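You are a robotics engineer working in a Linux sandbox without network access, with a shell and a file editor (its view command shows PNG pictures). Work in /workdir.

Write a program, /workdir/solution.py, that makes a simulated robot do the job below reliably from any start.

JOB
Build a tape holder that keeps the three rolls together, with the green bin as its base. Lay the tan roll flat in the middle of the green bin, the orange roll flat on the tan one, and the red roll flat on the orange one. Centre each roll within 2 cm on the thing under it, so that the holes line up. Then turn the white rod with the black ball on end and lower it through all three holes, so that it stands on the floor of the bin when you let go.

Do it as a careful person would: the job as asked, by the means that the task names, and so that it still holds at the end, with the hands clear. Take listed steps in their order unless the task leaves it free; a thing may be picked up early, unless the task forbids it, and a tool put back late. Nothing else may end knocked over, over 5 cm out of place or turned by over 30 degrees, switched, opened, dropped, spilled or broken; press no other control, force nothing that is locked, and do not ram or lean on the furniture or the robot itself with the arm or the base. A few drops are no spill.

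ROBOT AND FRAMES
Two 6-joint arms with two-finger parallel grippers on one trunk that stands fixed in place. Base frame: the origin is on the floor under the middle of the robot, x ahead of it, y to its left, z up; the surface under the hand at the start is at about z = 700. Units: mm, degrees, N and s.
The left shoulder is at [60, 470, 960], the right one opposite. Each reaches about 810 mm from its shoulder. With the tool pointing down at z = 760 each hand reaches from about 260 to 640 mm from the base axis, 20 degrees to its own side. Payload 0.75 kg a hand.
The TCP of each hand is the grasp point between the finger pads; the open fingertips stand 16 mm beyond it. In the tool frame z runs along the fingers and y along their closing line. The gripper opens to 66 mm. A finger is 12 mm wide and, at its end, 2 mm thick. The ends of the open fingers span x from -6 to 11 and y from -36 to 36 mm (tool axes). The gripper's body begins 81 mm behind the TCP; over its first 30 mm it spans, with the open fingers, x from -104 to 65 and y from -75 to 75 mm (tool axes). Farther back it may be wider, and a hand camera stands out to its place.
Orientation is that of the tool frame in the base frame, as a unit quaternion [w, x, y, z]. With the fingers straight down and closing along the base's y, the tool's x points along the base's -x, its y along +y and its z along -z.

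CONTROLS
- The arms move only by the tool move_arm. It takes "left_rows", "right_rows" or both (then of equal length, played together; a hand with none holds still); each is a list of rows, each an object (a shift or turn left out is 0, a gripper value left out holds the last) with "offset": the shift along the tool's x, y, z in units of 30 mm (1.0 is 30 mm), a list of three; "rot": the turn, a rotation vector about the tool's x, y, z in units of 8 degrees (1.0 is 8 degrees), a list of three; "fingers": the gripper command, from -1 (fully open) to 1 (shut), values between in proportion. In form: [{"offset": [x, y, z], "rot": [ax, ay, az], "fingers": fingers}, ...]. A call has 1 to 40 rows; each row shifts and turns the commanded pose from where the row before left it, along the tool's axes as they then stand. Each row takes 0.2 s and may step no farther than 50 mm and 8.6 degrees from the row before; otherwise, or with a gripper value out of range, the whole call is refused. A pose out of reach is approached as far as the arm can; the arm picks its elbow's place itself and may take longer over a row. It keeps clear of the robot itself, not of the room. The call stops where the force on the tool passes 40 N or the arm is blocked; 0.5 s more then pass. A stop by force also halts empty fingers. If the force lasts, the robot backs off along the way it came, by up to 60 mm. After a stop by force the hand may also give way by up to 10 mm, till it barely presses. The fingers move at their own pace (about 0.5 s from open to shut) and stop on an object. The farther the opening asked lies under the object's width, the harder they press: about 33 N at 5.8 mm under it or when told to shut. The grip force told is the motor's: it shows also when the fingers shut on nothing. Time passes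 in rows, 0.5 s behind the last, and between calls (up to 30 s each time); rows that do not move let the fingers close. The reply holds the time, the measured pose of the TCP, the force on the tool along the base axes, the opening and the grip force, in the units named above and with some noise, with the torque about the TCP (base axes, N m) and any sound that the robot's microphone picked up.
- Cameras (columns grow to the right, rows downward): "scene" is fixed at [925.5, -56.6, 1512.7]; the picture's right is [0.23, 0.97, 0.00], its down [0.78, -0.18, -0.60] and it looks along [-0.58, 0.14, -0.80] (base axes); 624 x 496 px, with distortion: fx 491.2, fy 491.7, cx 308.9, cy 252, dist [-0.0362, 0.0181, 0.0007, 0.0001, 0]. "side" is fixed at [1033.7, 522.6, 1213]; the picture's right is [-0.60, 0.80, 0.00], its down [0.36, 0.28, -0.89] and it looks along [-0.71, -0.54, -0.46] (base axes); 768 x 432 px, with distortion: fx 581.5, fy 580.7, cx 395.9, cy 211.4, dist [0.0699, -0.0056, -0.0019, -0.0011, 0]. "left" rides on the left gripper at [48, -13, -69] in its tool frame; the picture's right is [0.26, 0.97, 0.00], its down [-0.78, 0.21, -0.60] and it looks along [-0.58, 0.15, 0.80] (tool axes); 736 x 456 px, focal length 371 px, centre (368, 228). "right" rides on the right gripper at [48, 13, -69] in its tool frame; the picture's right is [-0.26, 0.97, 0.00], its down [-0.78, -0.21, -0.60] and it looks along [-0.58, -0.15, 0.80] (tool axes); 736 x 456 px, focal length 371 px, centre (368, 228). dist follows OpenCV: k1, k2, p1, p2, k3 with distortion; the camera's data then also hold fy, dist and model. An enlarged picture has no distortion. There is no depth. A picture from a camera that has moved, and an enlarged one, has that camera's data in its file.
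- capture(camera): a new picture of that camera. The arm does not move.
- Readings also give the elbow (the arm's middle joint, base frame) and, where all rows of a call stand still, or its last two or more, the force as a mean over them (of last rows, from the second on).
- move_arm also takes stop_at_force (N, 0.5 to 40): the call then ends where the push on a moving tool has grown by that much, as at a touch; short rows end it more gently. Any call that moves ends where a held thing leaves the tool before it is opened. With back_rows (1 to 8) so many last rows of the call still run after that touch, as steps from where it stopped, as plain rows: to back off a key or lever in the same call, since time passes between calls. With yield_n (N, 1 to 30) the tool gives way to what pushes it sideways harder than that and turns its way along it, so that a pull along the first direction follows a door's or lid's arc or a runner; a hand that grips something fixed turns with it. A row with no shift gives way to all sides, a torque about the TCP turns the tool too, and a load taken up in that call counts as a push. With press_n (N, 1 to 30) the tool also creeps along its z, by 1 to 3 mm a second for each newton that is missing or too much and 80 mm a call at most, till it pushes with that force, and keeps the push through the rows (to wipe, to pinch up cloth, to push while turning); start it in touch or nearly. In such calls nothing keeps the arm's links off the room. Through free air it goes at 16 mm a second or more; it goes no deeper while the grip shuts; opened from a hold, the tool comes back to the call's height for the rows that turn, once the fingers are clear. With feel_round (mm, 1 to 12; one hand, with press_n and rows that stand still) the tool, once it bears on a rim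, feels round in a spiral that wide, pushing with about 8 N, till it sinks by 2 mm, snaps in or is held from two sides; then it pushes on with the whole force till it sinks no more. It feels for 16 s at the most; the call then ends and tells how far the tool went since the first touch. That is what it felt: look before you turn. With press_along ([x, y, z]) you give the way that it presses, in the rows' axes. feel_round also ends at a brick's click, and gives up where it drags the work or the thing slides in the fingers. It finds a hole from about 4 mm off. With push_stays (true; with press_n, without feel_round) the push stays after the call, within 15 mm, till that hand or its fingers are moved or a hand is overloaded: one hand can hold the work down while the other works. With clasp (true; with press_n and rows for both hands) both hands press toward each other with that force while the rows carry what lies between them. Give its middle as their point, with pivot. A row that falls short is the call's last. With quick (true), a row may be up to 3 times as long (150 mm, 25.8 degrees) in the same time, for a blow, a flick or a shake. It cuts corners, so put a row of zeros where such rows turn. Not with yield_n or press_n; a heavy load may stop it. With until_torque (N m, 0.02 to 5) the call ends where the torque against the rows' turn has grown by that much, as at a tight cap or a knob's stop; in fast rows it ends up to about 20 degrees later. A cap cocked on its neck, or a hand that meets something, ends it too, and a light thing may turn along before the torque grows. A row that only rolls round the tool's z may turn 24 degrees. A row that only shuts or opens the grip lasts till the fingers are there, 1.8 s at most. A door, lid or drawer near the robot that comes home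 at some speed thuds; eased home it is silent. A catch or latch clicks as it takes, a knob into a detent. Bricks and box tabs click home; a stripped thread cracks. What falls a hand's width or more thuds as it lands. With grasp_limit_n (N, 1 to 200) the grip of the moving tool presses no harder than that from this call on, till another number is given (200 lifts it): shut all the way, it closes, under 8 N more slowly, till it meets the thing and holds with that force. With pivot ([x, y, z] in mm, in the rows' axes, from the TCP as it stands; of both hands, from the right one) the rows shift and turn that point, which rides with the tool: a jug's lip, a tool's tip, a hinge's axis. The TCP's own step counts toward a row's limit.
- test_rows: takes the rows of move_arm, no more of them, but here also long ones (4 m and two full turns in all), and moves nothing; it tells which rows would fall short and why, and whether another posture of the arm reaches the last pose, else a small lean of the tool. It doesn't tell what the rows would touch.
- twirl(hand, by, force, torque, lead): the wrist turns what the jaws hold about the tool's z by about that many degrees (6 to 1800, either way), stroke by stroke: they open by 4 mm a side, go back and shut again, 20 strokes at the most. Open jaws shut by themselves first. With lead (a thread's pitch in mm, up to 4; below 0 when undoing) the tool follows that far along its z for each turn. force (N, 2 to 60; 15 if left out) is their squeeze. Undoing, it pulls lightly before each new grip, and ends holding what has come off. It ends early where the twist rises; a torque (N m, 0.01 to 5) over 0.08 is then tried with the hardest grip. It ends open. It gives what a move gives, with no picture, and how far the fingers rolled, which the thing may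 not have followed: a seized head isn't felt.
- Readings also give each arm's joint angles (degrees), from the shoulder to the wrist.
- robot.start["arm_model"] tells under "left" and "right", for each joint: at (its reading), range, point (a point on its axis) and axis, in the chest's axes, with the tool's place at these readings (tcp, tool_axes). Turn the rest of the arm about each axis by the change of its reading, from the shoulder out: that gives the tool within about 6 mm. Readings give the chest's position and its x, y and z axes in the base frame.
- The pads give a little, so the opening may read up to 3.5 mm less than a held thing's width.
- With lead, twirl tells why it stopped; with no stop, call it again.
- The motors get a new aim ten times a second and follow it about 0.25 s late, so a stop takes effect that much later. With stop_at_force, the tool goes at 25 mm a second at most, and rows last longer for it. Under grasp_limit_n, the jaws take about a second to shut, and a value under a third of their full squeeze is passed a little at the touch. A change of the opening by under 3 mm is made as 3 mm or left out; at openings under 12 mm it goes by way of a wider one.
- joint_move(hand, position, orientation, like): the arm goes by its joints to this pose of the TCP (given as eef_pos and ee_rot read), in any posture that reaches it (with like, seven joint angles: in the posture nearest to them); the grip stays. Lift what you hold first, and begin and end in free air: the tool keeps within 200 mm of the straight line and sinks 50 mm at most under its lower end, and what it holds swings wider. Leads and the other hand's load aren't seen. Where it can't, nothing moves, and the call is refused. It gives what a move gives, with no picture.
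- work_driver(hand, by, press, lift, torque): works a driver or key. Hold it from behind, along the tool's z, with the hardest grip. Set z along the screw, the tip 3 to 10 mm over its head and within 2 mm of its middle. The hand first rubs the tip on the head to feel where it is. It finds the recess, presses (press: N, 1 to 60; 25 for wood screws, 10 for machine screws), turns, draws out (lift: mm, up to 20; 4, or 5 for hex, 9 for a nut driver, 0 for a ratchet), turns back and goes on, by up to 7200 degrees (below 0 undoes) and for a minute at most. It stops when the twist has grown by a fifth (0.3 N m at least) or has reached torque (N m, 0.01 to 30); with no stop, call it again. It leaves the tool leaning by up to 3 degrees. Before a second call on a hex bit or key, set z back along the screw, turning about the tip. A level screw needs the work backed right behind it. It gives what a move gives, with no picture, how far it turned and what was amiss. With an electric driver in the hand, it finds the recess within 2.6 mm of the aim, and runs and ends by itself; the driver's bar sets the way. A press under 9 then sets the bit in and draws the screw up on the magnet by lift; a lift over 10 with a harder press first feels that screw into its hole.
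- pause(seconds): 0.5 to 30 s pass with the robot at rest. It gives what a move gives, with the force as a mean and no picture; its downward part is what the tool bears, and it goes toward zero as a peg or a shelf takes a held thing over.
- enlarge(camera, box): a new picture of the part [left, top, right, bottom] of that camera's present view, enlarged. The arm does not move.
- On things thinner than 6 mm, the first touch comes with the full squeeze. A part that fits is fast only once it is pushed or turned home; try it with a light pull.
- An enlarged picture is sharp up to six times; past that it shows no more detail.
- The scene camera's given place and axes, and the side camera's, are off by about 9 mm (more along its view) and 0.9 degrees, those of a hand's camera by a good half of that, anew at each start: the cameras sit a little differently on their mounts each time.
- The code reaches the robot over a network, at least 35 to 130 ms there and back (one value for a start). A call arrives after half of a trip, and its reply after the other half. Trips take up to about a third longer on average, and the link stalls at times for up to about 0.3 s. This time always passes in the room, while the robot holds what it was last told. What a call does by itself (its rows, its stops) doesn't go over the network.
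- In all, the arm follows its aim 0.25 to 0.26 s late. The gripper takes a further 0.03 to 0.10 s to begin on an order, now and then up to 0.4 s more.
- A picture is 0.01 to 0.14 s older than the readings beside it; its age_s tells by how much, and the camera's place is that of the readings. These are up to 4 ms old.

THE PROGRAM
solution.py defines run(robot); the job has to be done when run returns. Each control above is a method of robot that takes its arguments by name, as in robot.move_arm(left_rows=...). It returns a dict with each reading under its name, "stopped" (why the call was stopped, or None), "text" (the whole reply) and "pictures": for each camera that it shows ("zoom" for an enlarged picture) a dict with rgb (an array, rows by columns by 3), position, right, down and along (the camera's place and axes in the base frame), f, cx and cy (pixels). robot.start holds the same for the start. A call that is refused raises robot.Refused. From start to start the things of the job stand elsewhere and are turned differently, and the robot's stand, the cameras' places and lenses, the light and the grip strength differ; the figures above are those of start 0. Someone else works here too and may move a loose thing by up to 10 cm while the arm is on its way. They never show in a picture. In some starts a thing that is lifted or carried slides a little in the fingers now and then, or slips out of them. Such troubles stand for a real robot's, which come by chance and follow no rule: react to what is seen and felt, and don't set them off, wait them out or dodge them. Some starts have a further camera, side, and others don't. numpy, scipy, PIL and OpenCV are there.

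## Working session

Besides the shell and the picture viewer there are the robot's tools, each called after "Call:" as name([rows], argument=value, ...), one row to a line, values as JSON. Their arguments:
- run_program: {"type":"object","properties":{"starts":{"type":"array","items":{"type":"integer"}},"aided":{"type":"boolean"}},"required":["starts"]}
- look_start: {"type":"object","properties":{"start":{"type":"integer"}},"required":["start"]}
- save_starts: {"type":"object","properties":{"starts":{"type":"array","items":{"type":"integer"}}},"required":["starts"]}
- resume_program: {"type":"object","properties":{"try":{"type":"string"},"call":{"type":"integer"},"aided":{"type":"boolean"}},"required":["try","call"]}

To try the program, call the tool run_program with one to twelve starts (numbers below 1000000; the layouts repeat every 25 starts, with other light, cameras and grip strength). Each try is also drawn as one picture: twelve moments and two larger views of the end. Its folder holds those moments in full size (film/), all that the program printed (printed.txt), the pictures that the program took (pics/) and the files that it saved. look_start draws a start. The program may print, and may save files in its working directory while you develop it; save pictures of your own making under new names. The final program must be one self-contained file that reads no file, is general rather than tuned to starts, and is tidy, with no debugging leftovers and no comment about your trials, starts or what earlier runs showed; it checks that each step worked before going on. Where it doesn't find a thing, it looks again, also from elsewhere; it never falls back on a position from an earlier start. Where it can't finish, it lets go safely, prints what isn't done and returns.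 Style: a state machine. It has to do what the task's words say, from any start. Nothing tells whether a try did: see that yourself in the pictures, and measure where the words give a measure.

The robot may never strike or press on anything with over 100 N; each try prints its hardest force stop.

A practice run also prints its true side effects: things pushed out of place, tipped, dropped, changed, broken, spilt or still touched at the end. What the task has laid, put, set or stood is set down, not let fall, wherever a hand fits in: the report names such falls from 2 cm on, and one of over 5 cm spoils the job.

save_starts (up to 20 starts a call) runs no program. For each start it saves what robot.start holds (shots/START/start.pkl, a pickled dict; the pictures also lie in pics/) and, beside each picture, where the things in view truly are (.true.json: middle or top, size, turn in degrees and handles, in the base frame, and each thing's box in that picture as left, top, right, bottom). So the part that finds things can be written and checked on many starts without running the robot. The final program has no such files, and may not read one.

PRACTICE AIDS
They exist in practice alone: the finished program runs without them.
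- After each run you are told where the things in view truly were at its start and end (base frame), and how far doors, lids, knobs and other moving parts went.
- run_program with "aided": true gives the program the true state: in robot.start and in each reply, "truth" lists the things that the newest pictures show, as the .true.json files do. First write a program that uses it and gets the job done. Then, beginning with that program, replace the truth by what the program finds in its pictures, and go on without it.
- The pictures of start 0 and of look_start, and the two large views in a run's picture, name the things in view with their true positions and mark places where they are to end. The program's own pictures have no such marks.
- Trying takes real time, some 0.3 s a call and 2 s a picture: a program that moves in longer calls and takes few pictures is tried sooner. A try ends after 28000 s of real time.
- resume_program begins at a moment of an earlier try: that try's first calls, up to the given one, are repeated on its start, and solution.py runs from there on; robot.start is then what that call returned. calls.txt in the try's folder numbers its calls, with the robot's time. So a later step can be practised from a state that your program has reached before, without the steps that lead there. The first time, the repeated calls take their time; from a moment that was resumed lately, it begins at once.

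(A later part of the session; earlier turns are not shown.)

```bash
cd /workdir && cat src/f_chain.py src/g_arm.py src/h_world.py
```

```text
# ---------------------------------------------------------------- arm kinematics

class Chain:
    """One arm's joints: swing, shoulder, elbow, forearm roll, wrist bend and wrist roll."""

    UPPER, OFFSET, FOREARM, HAND = 300.0, 59.55, 300.0, 199.8

    def __init__(self, start, hand):
        model = start["arm_model"][hand]
        self.shoulder = np.array(start["chest position"]) + model["point"][1]
        self.low, self.high = np.delete(model["range"], 2, axis=0).T  # The third of the seven is fixed.

    def links(self, joints):
        """The elbow, the wrist and the tool's pose."""
        axes = about_z(joints[0]) @ about_y(joints[1])
        elbow = self.shoulder + axes @ [self.OFFSET, 0, self.UPPER]
        axes = axes @ about_y(joints[2])
        wrist = elbow + axes[:, 2] * self.FOREARM
        axes = axes @ about_z(joints[3]) @ about_y(joints[4]) @ about_z(joints[5])
        return elbow, wrist, pose(wrist + axes[:, 2] * self.HAND, axes)

    def forward(self, joints):
        return self.links(joints)[2]

    def solve(self, tool):
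        """The joint angles, elbow up and wrist bent forward, and how much reach is to spare."""
        arm = tool[:3, 3] - tool[:3, 2] * self.HAND - self.shoulder
        upper, span = np.hypot(self.UPPER, self.OFFSET), np.linalg.norm(arm)
        spare = upper + self.FOREARM - span
        bend = np.arccos(np.clip((span ** 2 - upper ** 2 - self.FOREARM ** 2) / (2 * upper * self.FOREARM), -1, 1))
        lift = np.arctan2(self.FOREARM * np.sin(bend), upper + self.FOREARM * np.cos(bend))
        kink = np.arctan2(self.OFFSET, self.UPPER)
        swing = bearing(arm)
        shoulder = np.degrees(np.arctan2(np.hypot(arm[0], arm[1]), arm[2]) - lift - kink)
        elbow = np.degrees(bend + kink)
        rest = (about_z(swing) @ about_y(shoulder + elbow)).T @ tool[:3, :3]
        roll = bearing(rest[:, 2])
        wrist = np.degrees(np.arccos(np.clip(rest[2, 2], -1, 1)))
        spin = bearing(((about_z(roll) @ about_y(wrist)).T @ rest)[:, 0])
        return np.array([swing, shoulder, elbow, roll, wrist, spin]), spare

    def jacobian(self, joints):
        """Shift and turn of the tool for one degree of each joint."""
        here = self.forward(joints)
        return np.array([difference(self.forward(joints + 0.01 * step), here) / 0.01 for step in np.eye(6)]).T


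# ---------------------------------------------------------------- moving an arm

class Trouble(Exception):
    """A step has not gone as it should."""


class Arm:
    """One arm. `tool` is where its tool truly is, as far as the pictures have told."""

    OPEN = 66.0
    AT_REST = np.array([0.0, 1, 1, 0, 0, 0])
    AS_LENGTHS = np.array([1, 1, 1, 3, 3, 3.0])

    def __init__(self, robot, hand):
        self.robot, self.hand = robot, hand
        self.chain = Chain(robot.start, hand)
        self.offsets, self.remainder, self.sighted = np.zeros(6), np.zeros(6), False
        self.slack, self.opening = self.AT_REST, self.OPEN
        self.read(robot.start)
        picture = robot.start["pictures"][hand]
        self.gains = colour_balance(picture["rgb"])
        mount = Body(inverse(self.tool) @ camera_pose(picture))
        sight = View(picture, mount, self.gains), Fingers(self.width)
        Fit([sight], {mount: [3.5, 3.5, 3.5, 0.3, 0.3, 0.3]}, (12, 6, 3, 1.5))
        self.mount = mount.pose

    def read(self, reply):
        axes = Rotation.from_quat(np.roll(reply[self.hand + "_ee_rot"], -1)).as_matrix()
        self.joints = self.chain.solve(pose(reply[self.hand + "_eef_pos"], axes))[0]
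        self.width = reply[self.hand + "_width"]

    @property
    def tool(self):
        return moved(self.chain.forward(self.joints + self.offsets), self.remainder[:3], self.remainder[3:])

    def view(self):
        picture = self.robot.capture(camera=self.hand)["pictures"][self.hand]
        self.gains = colour_balance(picture["rgb"], self.gains)
        return View(picture, Body(self.tool), self.gains, self.mount)

    def learn(self, tool):
        """Takes the tool's pose as a picture shows it, and puts the difference down to the joints."""
        joints = self.joints + self.offsets
        slopes = self.chain.jacobian(joints) * self.AS_LENGTHS[:, None]
        error = difference(tool, self.chain.forward(joints)) * self.AS_LENGTHS
        self.offsets = self.offsets + np.linalg.solve(slopes.T @ slopes + np.eye(6), slopes.T @ error)
        self.remainder = difference(tool, self.chain.forward(self.joints + self.offsets))
        self.sighted = True

    def solve(self, tool):
        """The joint readings at which the tool is in this pose, and the reach to spare."""
        joints, spare = self.chain.solve(moved(tool, -self.remainder[:3], -self.remainder[3:]))
        return joints - self.offsets, spare

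    def ease(self, tool):
        """How far the pose is from the arm's limits and from a straight wrist; below 0 it won't do."""
        joints, spare = self.solve(tool)
        room = np.minimum(joints - self.chain.low, self.chain.high - joints) - [10, 1.5, 5, 75, 10, 15]
        return min(spare - 10, 2 * (joints[4] - 14), *(room * [2, 5, 2, 2, 2, 2]))

    def coordinates(self, tool):
        """Distance and bearing from the shoulder, height, spin of the wrist and lean of the fingers."""
        place = tool[:3, 3] - self.chain.shoulder
        upright = turn_onto(tool[:3, 2], -UP) @ tool[:3, :3]
        roll = self.solve(tool)[0][5]
        spin = roll + wrap(bearing(place) - bearing(-upright[:, 0]) - roll)
        return np.r_[np.hypot(*place[:2]), bearing(place), place[2], spin, turn_vector(upright.T @ tool[:3, :3])]

    def pose_at(self, coordinates):
        distance, swing, height, spin = coordinates[:4]
        return pose(self.chain.shoulder + distance * heading(swing) + height * UP,
                    about_z(swing - spin) @ DOWN @ turn(coordinates[4:]))

    def between(self, start, end, step):
        """Poses after `start` up to `end`, on an arc about the shoulder and at most `step` apart."""
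        a, b = self.coordinates(start), self.coordinates(end)
        change = abs(b - a)
        length = np.linalg.norm([change[0], np.radians(change[1]) * max(a[0], b[0]), change[2]])
        angle = abs(b[1] - a[1] - b[3] + a[3]) + np.linalg.norm(change[4:])
        count = int(np.ceil(max(length / step, 4 * angle / step, 1)))
        return [self.pose_at(a + (b - a) * (i + 1) / count) for i in range(count)]

    def command(self, joints):
        """The pose to ask for so that the joints, which drag by their friction, come to these angles."""
        reach = apart(self.chain.links(joints)[1], self.chain.shoulder)
        drag = np.array([0.13, 1.04 + 0.0016 * (reach - 450), 0.36, 0.13, 0.15, 0.17])
        return self.chain.forward(joints + [0, -0.25 - drag[1], -0.45, 0, 0.1, 0] + drag * self.slack)

    def go(self, *tools, step=24.0):
        """Moves the tool through the poses, by about `step` mm a row."""
        joints, commands = self.joints, [self.command(self.joints)]
        for start, end, following in zip((self.tool, *tools), tools, (*tools[1:], tools[-1])):
            for tool in self.between(start, end, step):
                aim = self.solve(tool)[0]
                self.slack = np.clip(self.slack + (aim - joints) / 0.06, -1, 1)
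                joints, last, command = aim, commands[-1], self.command(aim)
                size = difference(command, last)
                count = int(np.ceil(max(np.linalg.norm(size[:3]) / 40, np.linalg.norm(size[3:]) / 8, 1)))
                commands += [blend(last, command, (i + 1) / count) for i in range(count)]
            if angle_between(end[:3, 3] - start[:3, 3], following[:3, 3] - end[:3, 3]) > 50:
                commands.append(commands[-1])  # The arm trails: it is let catch up at corners and at the end.
        steps = [inverse(a) @ b for a, b in zip(commands, commands[1:])]
        rows = [{"offset": (s[:3, 3] / 30).tolist(), "rot": (turn_vector(s[:3, :3]) / 8).tolist()} for s in steps]
        for first in range(0, len(rows), 40):
            self.play(rows[first:first + 40])

    def settle(self, tool, tolerance):
        """Nudges the tool till it is within the tolerance of the pose, and tells whether it is."""
        for _ in range(3):
            if self.miss(tool) > tolerance:
                self.go(tool)
        return self.miss(tool) <= tolerance

    def miss(self, tool):
        return np.linalg.norm(tool[:3, 3] - self.tool[:3, 3])

    def grip(self, opening, force=200.0):
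        self.opening = min(opening, self.OPEN)
        self.play([{}], grasp_limit_n=force)

    def play(self, rows, **options):
        options[self.hand + "_rows"] = [dict(row, fingers=1 - 2 * self.opening / self.OPEN) for row in rows]
        reply = self.robot.move_arm(**options)
        self.read(reply)
        if reply["stopped"]:
            self.slack = self.AT_REST
            raise Trouble(f"the {self.hand} arm was {reply['stopped']}")

# ---------------------------------------------------------------- what the cameras have shown

class World:
    """The things of the job. One that is in a hand, or whose place isn't known, is not `found`."""

    CLUTTER_TOP = TABLE_Z + 72
    ZOOM_DOUBT = (3, 3, 3, 0.05, 0.05, 0.05)

    def __init__(self, robot):
        self.robot = robot
        self.bin, self.rod = Bin(), Rod()
        self.rolls = [Roll("tan", 48), Roll("orange", 50), Roll("red", 48)]
        self.order = [self.bin, *self.rolls, self.rod]
        self.views = {name: View(picture, Body(camera_pose(picture)), colour_balance(picture["rgb"]))
                      for name, picture in robot.start["pictures"].items() if name not in HANDS}
        self.aligned = self.anchored = False
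        self.surveyed = list(self.views.values())
        self.bare = self.tidy = np.full(GRID.shape[:2], 99.0)

    @property
    def things(self):
        return [thing for thing in self.order if thing.found]

    @property
    def holder(self):
        """The bin and what is in its place on it, from the bottom up."""
        return list(itertools.takewhile(self.in_place, self.order))

    @property
    def wanted(self):
        """The first thing that isn't in its place yet, if any."""
        return next((thing for thing in self.order if not self.in_place(thing)), None)

    def seat(self, thing):
        """Where the thing's middle belongs, given the things that go under it."""
        under = self.order[1:self.order.index(thing)]
        middle = np.mean([other.position for other in under or [self.bin]], axis=0)
        height = Rod.HALF if thing is self.rod else thing.rest + sum(2 * roll.rest for roll in under)
        return np.r_[middle[:2], TABLE_Z + Bin.FLOOR_Z + height]

    def in_place(self, thing):
        """Whether the thing is seen where it belongs, and was set down there rather than dropped."""
        if thing is self.bin or not thing.found:
            return thing.found
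        if not thing.laid:
            return False
        seat = self.seat(thing)
        if thing is self.rod:
            return thing.tilt > 65 and apart(thing.position, seat) < 25 and abs(thing.position[2] - seat[2]) < 10
        under = self.order[self.order.index(thing) - 1]
        return apart(thing.position, under.position) < 14 and thing.lies_on(seat[2] - thing.rest)

    def blocker(self, thing):
        """A later thing that has come to lie in the holder or on this thing, if any."""
        for other in self.order[:self.order.index(thing):-1]:
            if other.found and other.position[2] > TABLE_Z + other.rest + 5:
                if apart(other.position, self.bin.position) < 110 or thing.distance(other.points).min() < 12:
                    return other
        return None

    def settle(self, thing):
        """A thing that seems to lie flat on the table or on its seat is taken to do so exactly."""
        bases = [TABLE_Z]
        if thing in self.rolls and apart(thing.position, self.bin.position) < 40:
            bases.append(self.seat(thing)[2] - thing.rest)
        for base in bases:
            if thing.lies_on(base):
                thing.level(base)

    def room(self, points, ignore=None):
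        """How far the points keep from the things."""
        return min([thing.distance(points).min() for thing in self.things if thing is not ignore], default=999.0)

    def clutter_room(self, points):
        """How far the points keep from whatever else is on the table."""
        return np.maximum(self.lookup(self.tidy, points), points[:, 2] - self.CLUTTER_TOP).min()

    def clearance(self, points):
        return min(self.room(points), self.clutter_room(points), points[:, 2].min() - TABLE_Z)

    @staticmethod
    def lookup(chart, points):
        cells = np.clip(np.round((points[:, :2] - GRID[0, 0]) / CELL), 0, np.array(chart.shape) - 1)
        return chart[tuple(cells.astype(int).T)]

    # The fixed cameras

    def wide_views(self):
        for name, view in self.views.items():
            self.views[name] = View(self.robot.capture(camera=name)["pictures"][name], view.body, view.gains)
        return list(self.views.values())

    def close_views(self, points):
        """Enlarged pictures of the points, from those of the fixed cameras that take them in."""
        views = []
        for name, view in self.views.items():
            if view.shows(points).mean() > 0.5:
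                pixels = view.project(points)
                box = np.r_[np.maximum(pixels.min(0) - 18, 0), np.minimum(pixels.max(0) + 18, view.size)]
                picture = self.robot.enlarge(camera=name, box=box.astype(int).tolist())["pictures"]["zoom"]
                views.append(View(picture, Body(view.body.pose), view.gains))
        return views

    def survey(self):
        """Takes a thorough look at everything; the arms are out of the way."""
        count = len(self.order) + 1
        while len(self.holder) < count:  # A thing that has left the holder has uncovered another.
            count = len(self.holder)
            for thing in self.refresh(self.check_holder(), thorough=True):
                thing.found = False
        self.surveyed = list(self.views.values())
        self.chart_table()

    def check_holder(self):
        """Looks closely at the holder, also for a next thing that is missing. Gives what is seen on it."""
        holder, wanted = self.holder, self.wanted
        missing = wanted is not None and not wanted.found and wanted is not self.bin
        if len(holder) + missing < 2:
            return []
        close = self.close_views(np.r_[self.bin.points, self.bin.points + 60 * (len(holder) - 1) * UP])
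        fit = self.adjust(close, {zoom.body: self.ZOOM_DOUBT for zoom in close}, (6, 3, 1.5), holder, shift=2.0)
        seen = [thing for thing in holder[1:] if fit.witnesses(thing)]
        if missing:
            seat, shifts = self.seat(wanted), [np.zeros(3), *(20 * circle(6))]
            if wanted is self.rod:
                guesses = [pose(seat + s / 2, turn_onto(Rod.AXIS, 2 * Rod.HALF * UP + s)) for s in shifts]
            else:
                guesses = [pose(seat + s) for s in shifts]
            wanted.found = best_fit(wanted, close, guesses, self.things, [15, 15, 5, 8, 8, 8]) > 0.6
            self.settle(wanted)
            seen += [wanted] * wanted.found
        return seen

    def refresh(self, skipped=(), thorough=False):
        """Looks for the things with the fixed cameras. Gives those that they don't show."""
        views, holder = self.wide_views(), self.holder
        if not self.aligned:
            self.align(*views)
        skipped = [*skipped, *[roll for roll in self.rolls if roll in holder][:-1]]
        unseen = [thing for thing in self.order
                  if thing not in skipped and not self.locate(thing, views, thorough and thing.handled)]
        cameras = {view.body: [3, 3, 3, 0.3, 0.3, 0.3] for view in views}
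        self.adjust(views, cameras, (4, 2), [thing for thing in self.things if thing not in unseen + skipped])
        return unseen

    def align(self, first, *others):
        """Shifts the other fixed cameras so that they see the things where the first one does."""
        for thing in self.order:
            self.locate(thing, [first])
        for view in others:
            shifts = []
            for thing in self.things:
                known = thing.pose
                near = [guess for guess in likely_poses(thing, view) if apart(guess[:3, 3], known[:3, 3]) < 70]
                if best_fit(thing, [view], near, self.things):
                    shifts.append(known[:3, 3] - thing.position)
                thing.pose = known
            if shifts:
                view.body.pose = moved(view.body.pose, np.median(shifts, axis=0))
        self.adjust([first, *others], {view.body: [8, 8, 8, 0.7, 0.7, 0.7] for view in (first, *others)}, (14, 8, 4, 2))
        self.aligned = len(self.things) > 1

    def locate(self, thing, views, thorough=False, within=np.inf):
        """Finds the thing in the pictures, where it was or elsewhere, and tells whether they show it."""
        before, riders = thing.pose, self.holder[1:] if thing is self.bin else []
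        share = thing.found and best_fit(thing, views, [before], self.things, reaches=(8, 4, 2))
        if share < 0.65 or apart(thing.position, before[:3, 3]) > 4:
            guesses = [guess for view in views for guess in likely_poses(thing, view)
                       if apart(guess[:3, 3], before[:3, 3]) < within and not self.under_bin(thing, guess)]
            share = best_fit(thing, views, [before] * thing.found + guesses, self.things)
        if thorough and thing.tilts and share < 0.72:
            share = self.locate_askew(thing, views, share)
        if share:
            thing.found = True
            self.settle(thing)
        if apart(thing.position, before[:3, 3]) > 6:
            for rider in riders:
                rider.pose = thing.pose @ inverse(before) @ rider.pose
        return share > 0

    def under_bin(self, thing, place):
        """Whether that place on the table is taken by the bin."""
        return (thing is not self.bin and self.bin.found
                and np.all(abs(to_local(self.bin.pose, place[:3, 3])[:2]) < Bin.BODY))

    def locate_askew(self, thing, views, share):
        """Tries the poses that a fall may leave a thing in, and keeps one that beats the share clearly."""
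        flat, guesses = thing.pose, [thing.pose] * (share > 0)
        for view, height, askew in itertools.product(views, (0, 55, 110), (False, True)):
            guesses += likely_poses(thing, view, TABLE_Z + height, 4 if askew else 1, askew)
        better = best_fit(thing, views, guesses, self.things, [30, 30, 30, 20, 20, 20])
        lowest = thing.points[:, 2].min() - TABLE_Z
        if better > max(share + 0.12, 0.45) and lowest > -25 and (thing.tilt > 8 or lowest > 25 or not share):
            return better
        thing.pose = flat
        return share

    def adjust(self, views, free, reaches, things=None, shift=5.0, sights=(), others=()):
        """Fits the things and the `free` bodies together."""
        things = self.things if things is None else things
        free = {**{thing: doubt_of(thing, shift, shift / 2) for thing in things}, **free}
        return Fit([*itertools.product(views, things), *sights], free, reaches, [*self.things, *others])

    def chart_table(self):
        """Charts how far each cell is from where the table isn't seen bare, and from clutter."""
        bare, area = np.zeros((2, *GRID.shape[:2]), bool)
        for view in self.surveyed:
            eye, behind = view.camera[:3, 3], np.zeros(GRID.shape[:2], np.uint8)
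            for thing in self.things:
                cast = eye + (thing.points - eye) * ((TABLE_Z - eye[2]) / (thing.points[:, 2:] - eye[2]))
                cells = ((cast[:, :2] - GRID[0, 0]) / CELL).astype(np.int32)[:, ::-1]
                cv2.fillConvexPoly(behind, cv2.convexHull(cells.copy()), 1)
            outline = table_area(view) > 0
            bare |= outline & (from_above(view, "table", TABLE_Z) > 0.5)
            area |= outline & (cv2.dilate(behind, np.ones((7, 7))) == 0)
        clutter = cv2.morphologyEx((area & ~bare).astype(np.uint8), cv2.MORPH_OPEN, np.ones((5, 5)))
        bare = cv2.morphologyEx(bare.astype(np.uint8), cv2.MORPH_CLOSE, np.ones((3, 3)))
        self.bare = CELL * cv2.distanceTransform(bare, cv2.DIST_L2, 3)
        self.tidy = CELL * np.minimum(cv2.distanceTransform(1 - clutter, cv2.DIST_L2, 3), 25)

    # The hands' cameras

    def take_bearings(self, arm, target):
        """Learns from a picture of the target, and of what is near it, where the hand truly is."""
        view, believed = arm.view(), arm.tool
        leeway = 25 if arm.sighted else 75
        guesses, best = [believed], None
        if not arm.sighted:
            base = target.position[2] - target.rest
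            guesses += [moved(believed, target.position - p[:3, 3]) for p in likely_poses(target, view, base, 3)]
        for guess in guesses:
            view.body.pose = guess
            fit = Fit([(view, thing) for thing in self.things], {view.body: [10, 10, 8, 4, 4, 4]},
                      (10, 5, 2.5) if arm.sighted else (25, 12, 6, 3), self.things)
            if apart(view.body.position, believed[:3, 3]) < leeway and (best is None or fit.merit() > best[0]):
                best = fit.merit(), view.body.pose
        view.body.pose = best[1] if best else believed
        if not self.locate(target, [view], within=leeway) or not best:
            arm.sighted = False
            raise Trouble(f"the {arm.hand} hand's camera doesn't show the {target.name} where it was")
        self.adjust([view], {view.body: [5, 5, 5, 2, 2, 2]}, (3, 1.5), shift=2.0)
        if not self.anchored:  # The arm tells the hand's place better than the fixed cameras do.
            shift, self.anchored = (believed[:3, 3] - view.body.position) * [1, 1, 0], True
            for body in (view.body, *self.things, *(fixed.body for fixed in self.views.values())):
                body.pose = moved(body.pose, shift)
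            self.chart_table()
        arm.learn(view.body.pose)

    def look_for(self, thing, arm):
        """Looks for the thing with the fixed cameras and then with the hand's. Tells whether it is found."""
        if self.locate(thing, self.wide_views(), thorough=True):
            return True
        view = arm.view()
        Fit([(view, other) for other in self.things], {view.body: [8, 8, 8, 4, 4, 4]}, (30, 15, 8, 4), self.things)
        return self.locate(thing, [view], thorough=True)

    def measure(self, arm, thing, held):
        """Sees how the thing now sits in the fingers. Gives that and the picture."""
        view, tool = arm.view(), arm.tool
        guesses = [tool @ pose(axes=about_y(angle)) @ held for angle in (0, 12, -12, 25, -25, 45, -45)]
        for some in (guesses[:1], guesses):
            thing.pose = guesses[0]
            share = best_fit(thing, [view], some, (), [6, 6, 6, 6, 6, 6], (10, 6, 3, 1.5))
            if share > 0.7:
                break
        if not share:
            raise Trouble(f"the {thing.name} isn't seen in the fingers")
        return inverse(tool) @ thing.pose, view

    def relate(self, arm, thing, held):
        """Sees how the held thing sits in the fingers and where it is among the others. Gives the former."""
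        held, view = self.measure(arm, thing, held)
        view.body, view.mount = thing, inverse(held) @ arm.mount
        near = [other for other in self.things if apart(other.position, thing.position) < 120]
        close = self.close_views(np.vstack([other.points for other in (thing, *near)]))
        free = {thing: [6, 6, 4, 1.5, 1.5, 1.5], **{zoom.body: self.ZOOM_DOUBT for zoom in close}}
        fit = self.adjust([view, *close], free, (12, 6, 3, 1.5), shift=2.0, others=[thing],
                          sights=[(zoom, thing) for zoom in close])
        if near and not any(fit.witnesses(other, share=0.35) for other in near):
            raise Trouble(f"what is under the {thing.name} isn't seen where it was")
        arm.learn(thing.pose @ inverse(held))
        return held

    def inspect(self, arm, thing):
        """Takes a close look at a thing that the hand has just let go."""
        view, close = arm.view(), self.close_views(thing.points)
        free = {thing: [6] * 6, view.body: [3, 3, 2, 1, 1, 1], **{zoom.body: self.ZOOM_DOUBT for zoom in close}}
        thing.found = bool(self.adjust([view, *close], free, (12, 6, 3, 1.5), shift=2.0).witnesses(thing))
        self.settle(thing)
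```

```bash
cd /workdir && cat src/i_plan.py
```

```text
# ---------------------------------------------------------------- planning a move

Grip = collections.namedtuple("Grip", "opening least most force")
WALL = Grip(opening=44, least=13, most=23, force=200)  # A roll by its wall, one finger in the hole.
FACES = Grip(opening=66, least=42, most=53, force=200)  # A roll that stands on edge.
TUBE = Grip(opening=38, least=20, most=29, force=200)
BALL = Grip(opening=56, least=35, most=44, force=10)  # So light that the rod pivots and comes to hang.
PAD = np.array([3.0, 0, 0])  # The middle between the finger pads, in the tool frame.
FINGERTIP = 16.0
LEANS = (0, 10, -10, 20, -20, 25, -25, 30, -30, 42, -42)
MOST_LAG = 22.0  # How far off plumb the fingers' friction may keep the hanging rod.
TOPPLING = 42.0  # A roll that stood on edge is let go at this tilt, from which it sinks flat.
HAND_BODY = np.array([*itertools.product(np.linspace(-104, 65, 6), np.linspace(-75, 75, 5), (-81, -111)),
                      *itertools.product((30, 70), (-35, 0, 35), (-50,)),
                      *itertools.product((-50, 50), (-50, 50), (-150, -200))], float)
# The two lower rolls have little play in the bin. Each goes in tilted, nudges one long wall with
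# its low side and then comes level: height over its seat, shift toward that wall, and tilt.
INTO_THE_BIN = {
    "tan roll": ((74, 0, 8), (53, 0, 8), (51, 8, 8), (36, 5, 5), (22, 2.5, 0), (-1, 2.5, 0)),
    "orange roll": ((30, 0, 8), (7, 0, 8), (6.5, 8, 8), (2.5, 4.5, 3), (-1.5, 3, 0)),
}


@functools.cache
def finger_points(opening):
    tip, root = np.array([FINGERTIP, -1.3, 8.5, 1.5]), np.array([-55, -19, 22, 23])
    return np.array([(x, side * (opening / 2 + thickness), z) for z, back, front, thickness in np.linspace(tip, root, 9)
                     for x in (back, front) for side in (-1, 1)])


def wall_grasps(roll, most_lean):
    """For each way of holding the wall, the tool's poses round the ring, in the roll's frame."""
    face = np.eye(3) if roll.axis[2] > 0 else DOWN
    for side, lean in itertools.product((90, -90), LEANS):
        if abs(lean) <= most_lean:
            half = max(33 - 0.57 * abs(lean), 13) / 2  # Leaning fingers wedge in the ring if they go deep.
            first = (pose([roll.WALL_MIDDLE, 0, roll.rest - half], about_z(side) @ DOWN @ about_y(lean))
                     @ pose(-PAD - UP * (FINGERTIP - half / np.cos(np.radians(lean)))))
            yield [pose(axes=face @ about_z(angle)) @ first for angle in range(0, 360, 15)]


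def face_grasps(roll):
    """The tool's poses across the two faces of a roll on edge, in the roll's frame."""
    for side in (90, -90):
        first = pose([roll.WALL_MIDDLE, 0, 0], about_y(-90) @ about_z(side)) @ pose(-PAD)
        yield [pose(axes=about_z(angle)) @ first for angle in range(0, 360, 10)]


def rod_grasps(rod, grip):
    """The tool's poses at the ball or across the middle of the tube, in the rod's frame."""
    middle, sways = (rod.point(rod.BALL_X), (0, 8, -8)) if grip is BALL else (rod.position, (0, 12, -12, 24, -24))
    for yaw, lean in itertools.product(range(0, 360, 30 if rod.tilt > 78 else 180), LEANS):
        attitudes = {sway: about_z(bearing(rod.axis) + yaw) @ DOWN @ turn([sway, 0, 0]) @ about_y(lean)
                     for sway in sways}
        yield [inverse(rod.pose) @ pose(middle, axes) @ pose(-PAD - UP * (2 + abs(sway) / 4))
               for sway, axes in attitudes.items()]


class Move:
    """One arm's taking of one thing, to put it in the holder or, if `spot` is a pose, on the table there."""

    def __init__(self, world, arm, thing, grip, grasp):
        self.world, self.arm, self.thing, self.grip, self.grasp = world, arm, thing, grip, grasp
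        self.held, self.hanging, self.spot = inverse(grasp), grip is BALL, None
        self.opening = 30 if grip is WALL and world.under_bin(thing, thing.pose) else grip.opening
        self.yaw, self.side, self.setbacks, self.least_ease = 0.0, 1, 0, 0.0

    @property
    def into_bin(self):
        return self.spot is None and self.thing.name in INTO_THE_BIN

    @property
    def holds(self):
        return self.grip.least < self.arm.width < self.grip.most

    def rate(self, tools, opening):
        """How well the arm takes the poses and the hand fits in at the last of them."""
        ease = 30.0
        for tool in reversed(tools):
            ease = min(ease, self.arm.ease(tool))
            if ease < self.least_ease:
                return -np.inf
        fingers, body = to_world(tools[-1], finger_points(opening)), to_world(tools[-1], HAND_BODY)
        room = min(self.world.room(fingers, self.thing) - 2, self.world.room(body) - 8, body[:, 2].min() - TABLE_Z - 12)
        if room < self.least_ease / 3 or fingers[:, 2].min() < TABLE_Z + 2.5:
            return -np.inf
        tidy = self.world.clutter_room(np.r_[fingers, body])
        lean = angle_between(tools[-1][:3, 2], -UP)
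        awkward = 0.3 * lean + (0.025 if self.grip is WALL else 0.008) * lean ** 2
        return ease + 1.5 * min(room, 15) + 2 * min(tidy, 15) - awkward

    # Taking it

    @property
    def pick(self):
        return self.thing.pose @ self.grasp

    def way_up(self):
        """The tool's poses as it lifts the thing. The rod's ball rises on an arc, toward the foot if need be."""
        pick, rod = self.pick, self.thing
        if not self.hanging:
            return [raised(pick, 35)]
        under = [other.points[:, 2].max() for other in self.world.things
                 if other is not rod and apart(other.position, rod.position) < 0.7 * other.radius]
        rise = max(max(under, default=TABLE_Z) + Rod.HALF + Rod.BALL_X + 30 - pick[2, 3], 35)
        tops = {pull: moved(pick, rise * UP - pull * rod.axis * [1, 1, 0]) for pull in (0, 80, 160)}
        pull = max(tops, key=lambda pull: min(self.arm.ease(tops[pull]), 10))
        return [moved(pick, rise * np.sin(a) * UP - pull * (1 - np.cos(a)) * rod.axis * [1, 1, 0])
                for a in np.radians((15, 35, 60, 90))]

    def rate_pick(self):
        pick = self.pick
        if pick[2, 2] > -0.5 or self.arm.ease(pick) < self.least_ease:
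            return -np.inf
        in_sight = self.grip is BALL and self.held[0, 0] > 0  # The camera looks toward the tool's -x.
        return self.rate([backed(pick, 90), self.way_up()[-1], pick], self.opening) + 12 * in_sight

    # Turning the rod on end

    @property
    def hang(self):
        """The angle between the fingers and the rod."""
        return np.degrees(np.arctan2(self.held[0, 0], -self.held[2, 0]))

    def hung(self, tool, lag):
        """The rod's pose once it has swung in the fingers till it is no more than `lag` off plumb."""
        rod = tool @ self.held
        swing = turn(unit(np.cross(rod[:3, 0], UP)) * max(angle_between(rod[:3, 0], UP) - lag, 0))
        ball = to_world(rod, Rod.BALL_X * Rod.AXIS)
        return pose(ball, swing) @ moved(rod, -ball)

    def best_hang(self):
        """The merit of the best angle between the fingers and the rod for putting it down, and that angle."""
        trial, hangs, merits = copy.copy(self), np.arange(0, 73, 6), []
        for hang in hangs:
            axes = about_y(90 - hang)
            trial.held = pose(PAD + 2 * UP - Rod.BALL_X * axes[:, 0], axes)
            merits.append(max(trial.rate_drop() for trial.yaw, trial.side in trial.turns()))
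        return max(zip(np.minimum.reduce([merits[:-2], merits[1:-1], merits[2:]]), hangs[1:-1]))

    def turning_place(self, hang):
        """An upright pose nearby from which the tool can lean well past `hang` with the rod hanging free."""
        arm, options = self.arm, []
        here = arm.coordinates(arm.tool)
        height = TABLE_Z + Rod.HALF + Rod.BALL_X + 40 - arm.chain.shoulder[2]
        for distance, swing, spin in itertools.product(
                range(340, 600, 50), here[1] + np.arange(-40, 41, 10), (-150, -120, -90, 90, 120, 150)):
            upright = arm.pose_at([distance, swing, height, spin, 0, 0, 0])
            tools = [upright @ pose(axes=about_y(hang + more)) for more in (-10, 10, MOST_LAG + 4)]
            ease = min(arm.ease(tool) for tool in tools)
            if ease > 0:
                room = min(self.world.clearance(np.r_[to_world(tool, HAND_BODY), self.load(tool)]) for tool in tools)
                bare = self.world.lookup(self.world.bare, upright[None, :3, 3])[0]
                detour = 0.05 * arm.miss(upright) + 0.03 * abs(spin - here[3]) - 0.1 * abs(spin)
                options.append((min(ease, 20) + 2 * min(room, 34) + 0.3 * min(bare, 80) - detour, upright))
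        if not options:
            raise Trouble(f"the {arm.hand} arm has no room to turn the rod")
        return max(options, key=lambda option: option[0])[1]

    # Putting it down

    @property
    def goal(self):
        """Where the thing's middle is to end."""
        if self.spot is None:
            return self.world.seat(self.thing)
        height = Rod.HALF if self.grip is BALL else self.thing.rest
        if self.grip is FACES:
            height = heading(TOPPLING) @ [height, Roll.OUTER - 1, 0]
        return np.r_[self.spot[:2, 3], TABLE_Z + height]

    @property
    def is_down(self):
        if self.grip is WALL:
            return self.thing.lies_on(self.goal[2] - self.thing.rest)
        return self.thing.position[2] < self.goal[2] + 2.5

    def holding(self, middle, yaw):
        """The tool's pose in which the thing is at `middle` and lies or stands as it is to."""
        axis = DOWN @ self.held[:3, :3] @ self.thing.AXIS
        aim = UP if self.grip is BALL else self.thing.flat_axis(axis)
        if self.grip is FACES:
            aim = heading(TOPPLING) @ [self.side * UP, unit(axis * [1, 1, 0]), np.zeros(3)]
        axes = about_z(yaw) @ turn_onto(axis, aim) @ DOWN
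        return pose(middle - axes @ self.held[:3, 3], axes)

    def way_down(self):
        """The tool's poses from over the goal down to it."""
        world, middle = self.world, self.goal
        if not self.into_bin:
            tool = self.holding(middle, self.yaw)
            heights = (164, 110, -3.5) if self.grip is BALL and self.spot is None else (30, 10, -1.5)
            return [raised(tool, height) for height in heights]
        tool = self.holding(middle, bearing(world.bin.pose[:3, 0]) + self.yaw)
        across = self.side * world.bin.pose[:3, 1]
        return [pose(middle + height * UP + shift * across, turn(tilt * np.cross(UP, across))) @ moved(tool, -middle)
                for height, shift, tilt in INTO_THE_BIN[self.thing.name]]

    def turns(self):
        """The yaws of the tool, and the sides to tilt to, with which the thing can be put down."""
        if self.into_bin:  # A flat of the roll is in the fingers; two other flats have to face the long walls.
            return itertools.product(range(0, 360, 36), (1, -1))
        if self.grip is TUBE:
            axis = self.holding(UP, 0)[:3, :3] @ self.held[:3, 0]
            return [(bearing(self.spot[:3, 0]) - bearing(axis), 1)]
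        return itertools.product(range(0, 360, 15), (1, -1) if self.grip is FACES else (1,))

    def rate_drop(self):
        way = self.way_down()
        eye = way[0] @ self.arm.mount
        holes_in_sight = self.grip is BALL and angle_between(eye[:3, 2], way[0][:3, 3] - 250 * UP - eye[:3, 3]) < 42
        return self.rate(way, self.grip.most) + 10 * holes_in_sight

    def choose_drop(self, start):
        """Settles on the best way to put the thing down, coming from the pose `start`. Gives its merit."""
        if self.hanging:
            return self.best_hang()[0]
        spin, options = self.arm.coordinates(start)[3], []
        for self.yaw, self.side in self.turns():
            merit = self.rate_drop()
            if merit > -np.inf:
                merit -= 0.06 * abs(self.arm.coordinates(self.way_down()[0])[3] - spin)
            options.append((merit, self.yaw, self.side))
        merit, self.yaw, self.side = max(options)
        return merit

    def load(self, tool):
        """Points on the thing while the tool holds it in that pose."""
        frames = [self.hung(tool, lag) for lag in (0, MOST_LAG)] if self.hanging else [tool @ self.held]
        return np.vstack([to_world(frame, self.thing.hull) for frame in frames])


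def route(world, arm, end, load=None, margin=32):
    """A low way for the tool to a pose over `end` that keeps the hand and its load clear of everything."""
    start = arm.tool
    hand = np.r_[finger_points(round(max(arm.opening, arm.width))), HAND_BODY]

    def room(tool):
        return world.clearance(to_world(tool, hand) if load is None else np.r_[to_world(tool, hand), load(tool)])

    def height_range(tool):
        lifts = [lift for lift in range(0, 260, 8) if lift == 0 or arm.ease(raised(tool, lift)) > -6]
        lift = next((lift for lift in lifts if room(raised(tool, lift)) >= margin), None)
        if lift is None:
            lift = max(lifts, key=lambda lift: round(room(raised(tool, lift))))
        passable = tool is start or room(raised(tool, lift)) > 6 and arm.ease(raised(tool, lift)) > -12
        return tool[2, 3] + np.array([lift, lifts[-1]]) if passable else None

    first, last = arm.coordinates(start), arm.coordinates(end)
    for lean, bulge in itertools.product((1, 0), (0, -60, 60, -130)):
        via = arm.pose_at((first + last) / 2 * [1, 1, 1, 1, lean, lean, lean] + bulge * np.eye(7)[0])
        tools = [start, *arm.between(start, via, 22), *arm.between(via, end, 22)]
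        ranges = list(itertools.takewhile(lambda found: found is not None, map(height_range, tools)))
        if len(ranges) == len(tools):
            (floors, ceilings), steps = np.transpose(ranges), np.arange(len(tools))
            heights = np.minimum(np.max(floors - 14 * abs(steps - steps[:, None]), axis=1), ceilings)
            return [raised(tool, height - tool[2, 3]) for tool, height in zip(tools, heights)]
    raise Trouble(f"the {arm.hand} arm has no clear way to where it is to go")


class Planner:
    """Chooses moves. It shuns the tool's poses in `failed`, from which earlier moves went wrong."""

    def __init__(self, world, arms, failed):
        self.world, self.arms, self.failed = world, arms, failed
        self.drops, self.most_lean = {}, 0

    def choose(self, thing):
        """The next move that brings the thing toward its place. Upright fingers hold a roll best."""
        blocker = self.world.blocker(thing)
        flat_enough = thing is self.world.rod or thing.tilt < (7 if thing.name in INTO_THE_BIN else 45)
        for self.most_lean in (20, 25, 30, 42):
            if blocker:
                move = self.relay(blocker, onward=False)
            else:
                move = flat_enough and self.direct(thing)[1] or self.relay(thing)
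            move = move or not flat_enough and self.relay(thing, onward=False)
            if move:
                move.least_ease = -6.0  # Once under way, it is carried through even if it gets a little tight.
                return move
        return None

    def kinds(self, thing, to_table):
        """Grips, each with a list of grasps that hold the thing alike."""
        if isinstance(thing, Rod):
            grip = TUBE if to_table and thing.tilt < 45 else BALL
            return [(grip, grasps) for grasps in rod_grasps(thing, grip)]
        if thing.tilt > 45:
            return [(FACES, grasps) for grasps in face_grasps(thing)]
        return [(WALL, grasps) for grasps in wall_grasps(thing, self.most_lean)]

    def best_pick(self, arm, thing, grip, grasps):
        def merit(move):
            alike = sum(np.linalg.norm(difference(move.pick, tool)) < 30 for tool in self.failed)
            return move.rate_pick() - 20 * alike

        moves = [Move(self.world, arm, thing, grip, grasp) for grasp in grasps]
        return max(((merit(move), move) for move in moves), key=lambda option: option[0])

    def direct(self, thing):
        """The best single move of the thing into the holder, with its merit."""
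        best = -np.inf, None
        for arm, (kind, (grip, grasps)) in itertools.product(self.arms, enumerate(self.kinds(thing, False))):
            key = arm, grip is BALL or (kind, self.most_lean)
            if self.drops.get(key, 0) > -np.inf:
                merit, move = self.best_pick(arm, thing, grip, grasps)
                if merit > -np.inf:
                    if key not in self.drops:
                        self.drops[key] = move.choose_drop(move.pick)
                    best = max(best, (merit + self.drops[key], move), key=lambda option: option[0])
        return best

    def spots(self, thing):
        """Poses in which the thing would lie on bare table with room round it, the handiest first."""
        world, spots = self.world, []
        for place, yaw in itertools.product(GRID[::6, ::6].reshape(-1, 2), thing.yaws[::4]):
            spot = pose([*place, TABLE_Z + thing.rest], about_z(yaw))
            handle = to_world(spot, [Rod.BALL_X * (thing is world.rod), 0, 0])
            reach = min(apart(handle, arm.chain.shoulder) for arm in self.arms)
            if 260 < reach < 620 and world.lookup(world.bare, spot[None, :3, 3]) > 20:
                points = to_world(spot, thing.hull)
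                if world.lookup(world.bare, points).min() > 10 and world.room(points, thing) > 24:
                    spots.append((apart(place, thing.position) + 0.5 * apart(handle, world.bin.position), spot))
        return [spot for _, spot in sorted(spots, key=lambda option: option[0])]

    def relay(self, thing, onward=True):
        """A move of the thing to a spot on the table; if `onward`, to one from which it can go into the holder."""
        picks = [self.best_pick(arm, thing, *kind) for arm in self.arms for kind in self.kinds(thing, True)]
        picks = sorted((pick for pick in picks if pick[0] > -np.inf), key=lambda pick: -pick[0])[:10]
        here, options = thing.pose, []
        for spot in self.spots(thing)[:300] if picks else ():
            thing.pose = spot
            further = self.direct(thing)[0] if onward else 0.0
            thing.pose = here
            for merit, move in picks if further > -np.inf else ():
                move = copy.copy(move)
                move.spot = spot
                merit += further + move.choose_drop(move.pick)
                if merit > -np.inf:
                    options.append((merit, move))
            if len({id(move.spot) for _, move in options}) >= 8:
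                break
        return max(options, key=lambda option: option[0], default=(-np.inf, None))[1]

    def divert(self, move):
        """Gives a move that is under way a spot on the table as its goal, and tells whether there is one."""
        for move.spot in self.spots(move.thing):
            if move.choose_drop(move.arm.tool) > -np.inf:
                return True
        return False


def parking_pose(world, arm):
    """A pose near the shoulder in which the arm hides little of the table."""
    outward = np.sign(arm.chain.shoulder[1])
    table = np.array(list(itertools.product(range(320, 640, 75), range(-400, 401, 80), [TABLE_Z + 40])), float)

    def hiding(tool):
        elbow, wrist, _ = arm.chain.links(arm.solve(tool)[0])
        links = np.r_[np.linspace(elbow, wrist, 6), np.linspace(wrist, tool[:3, 3], 5)]
        total = 0.0
        for view in world.views.values():
            eye = view.camera[:3, 3]
            off = np.linalg.norm(np.cross(unit(table - eye)[:, None], links - eye), axis=-1).min(1)
            total += np.exp(-(off / 110) ** 2).sum()
        return total + 0.01 * abs(arm.coordinates(tool)[1])

    return min((arm.pose_at([270, outward * swing, 40, 0, 0, 0, 0]) for swing in (-5, 20, 45, 70)), key=hiding)


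def lookouts(arm):
    """Poses from which the hand's camera takes in the table."""
    inward = -np.sign(arm.chain.shoulder[1])
    return [arm.pose_at([300, inward * swing, 20, 0, 0, 0, 0]) for swing in (20, 55)]
```

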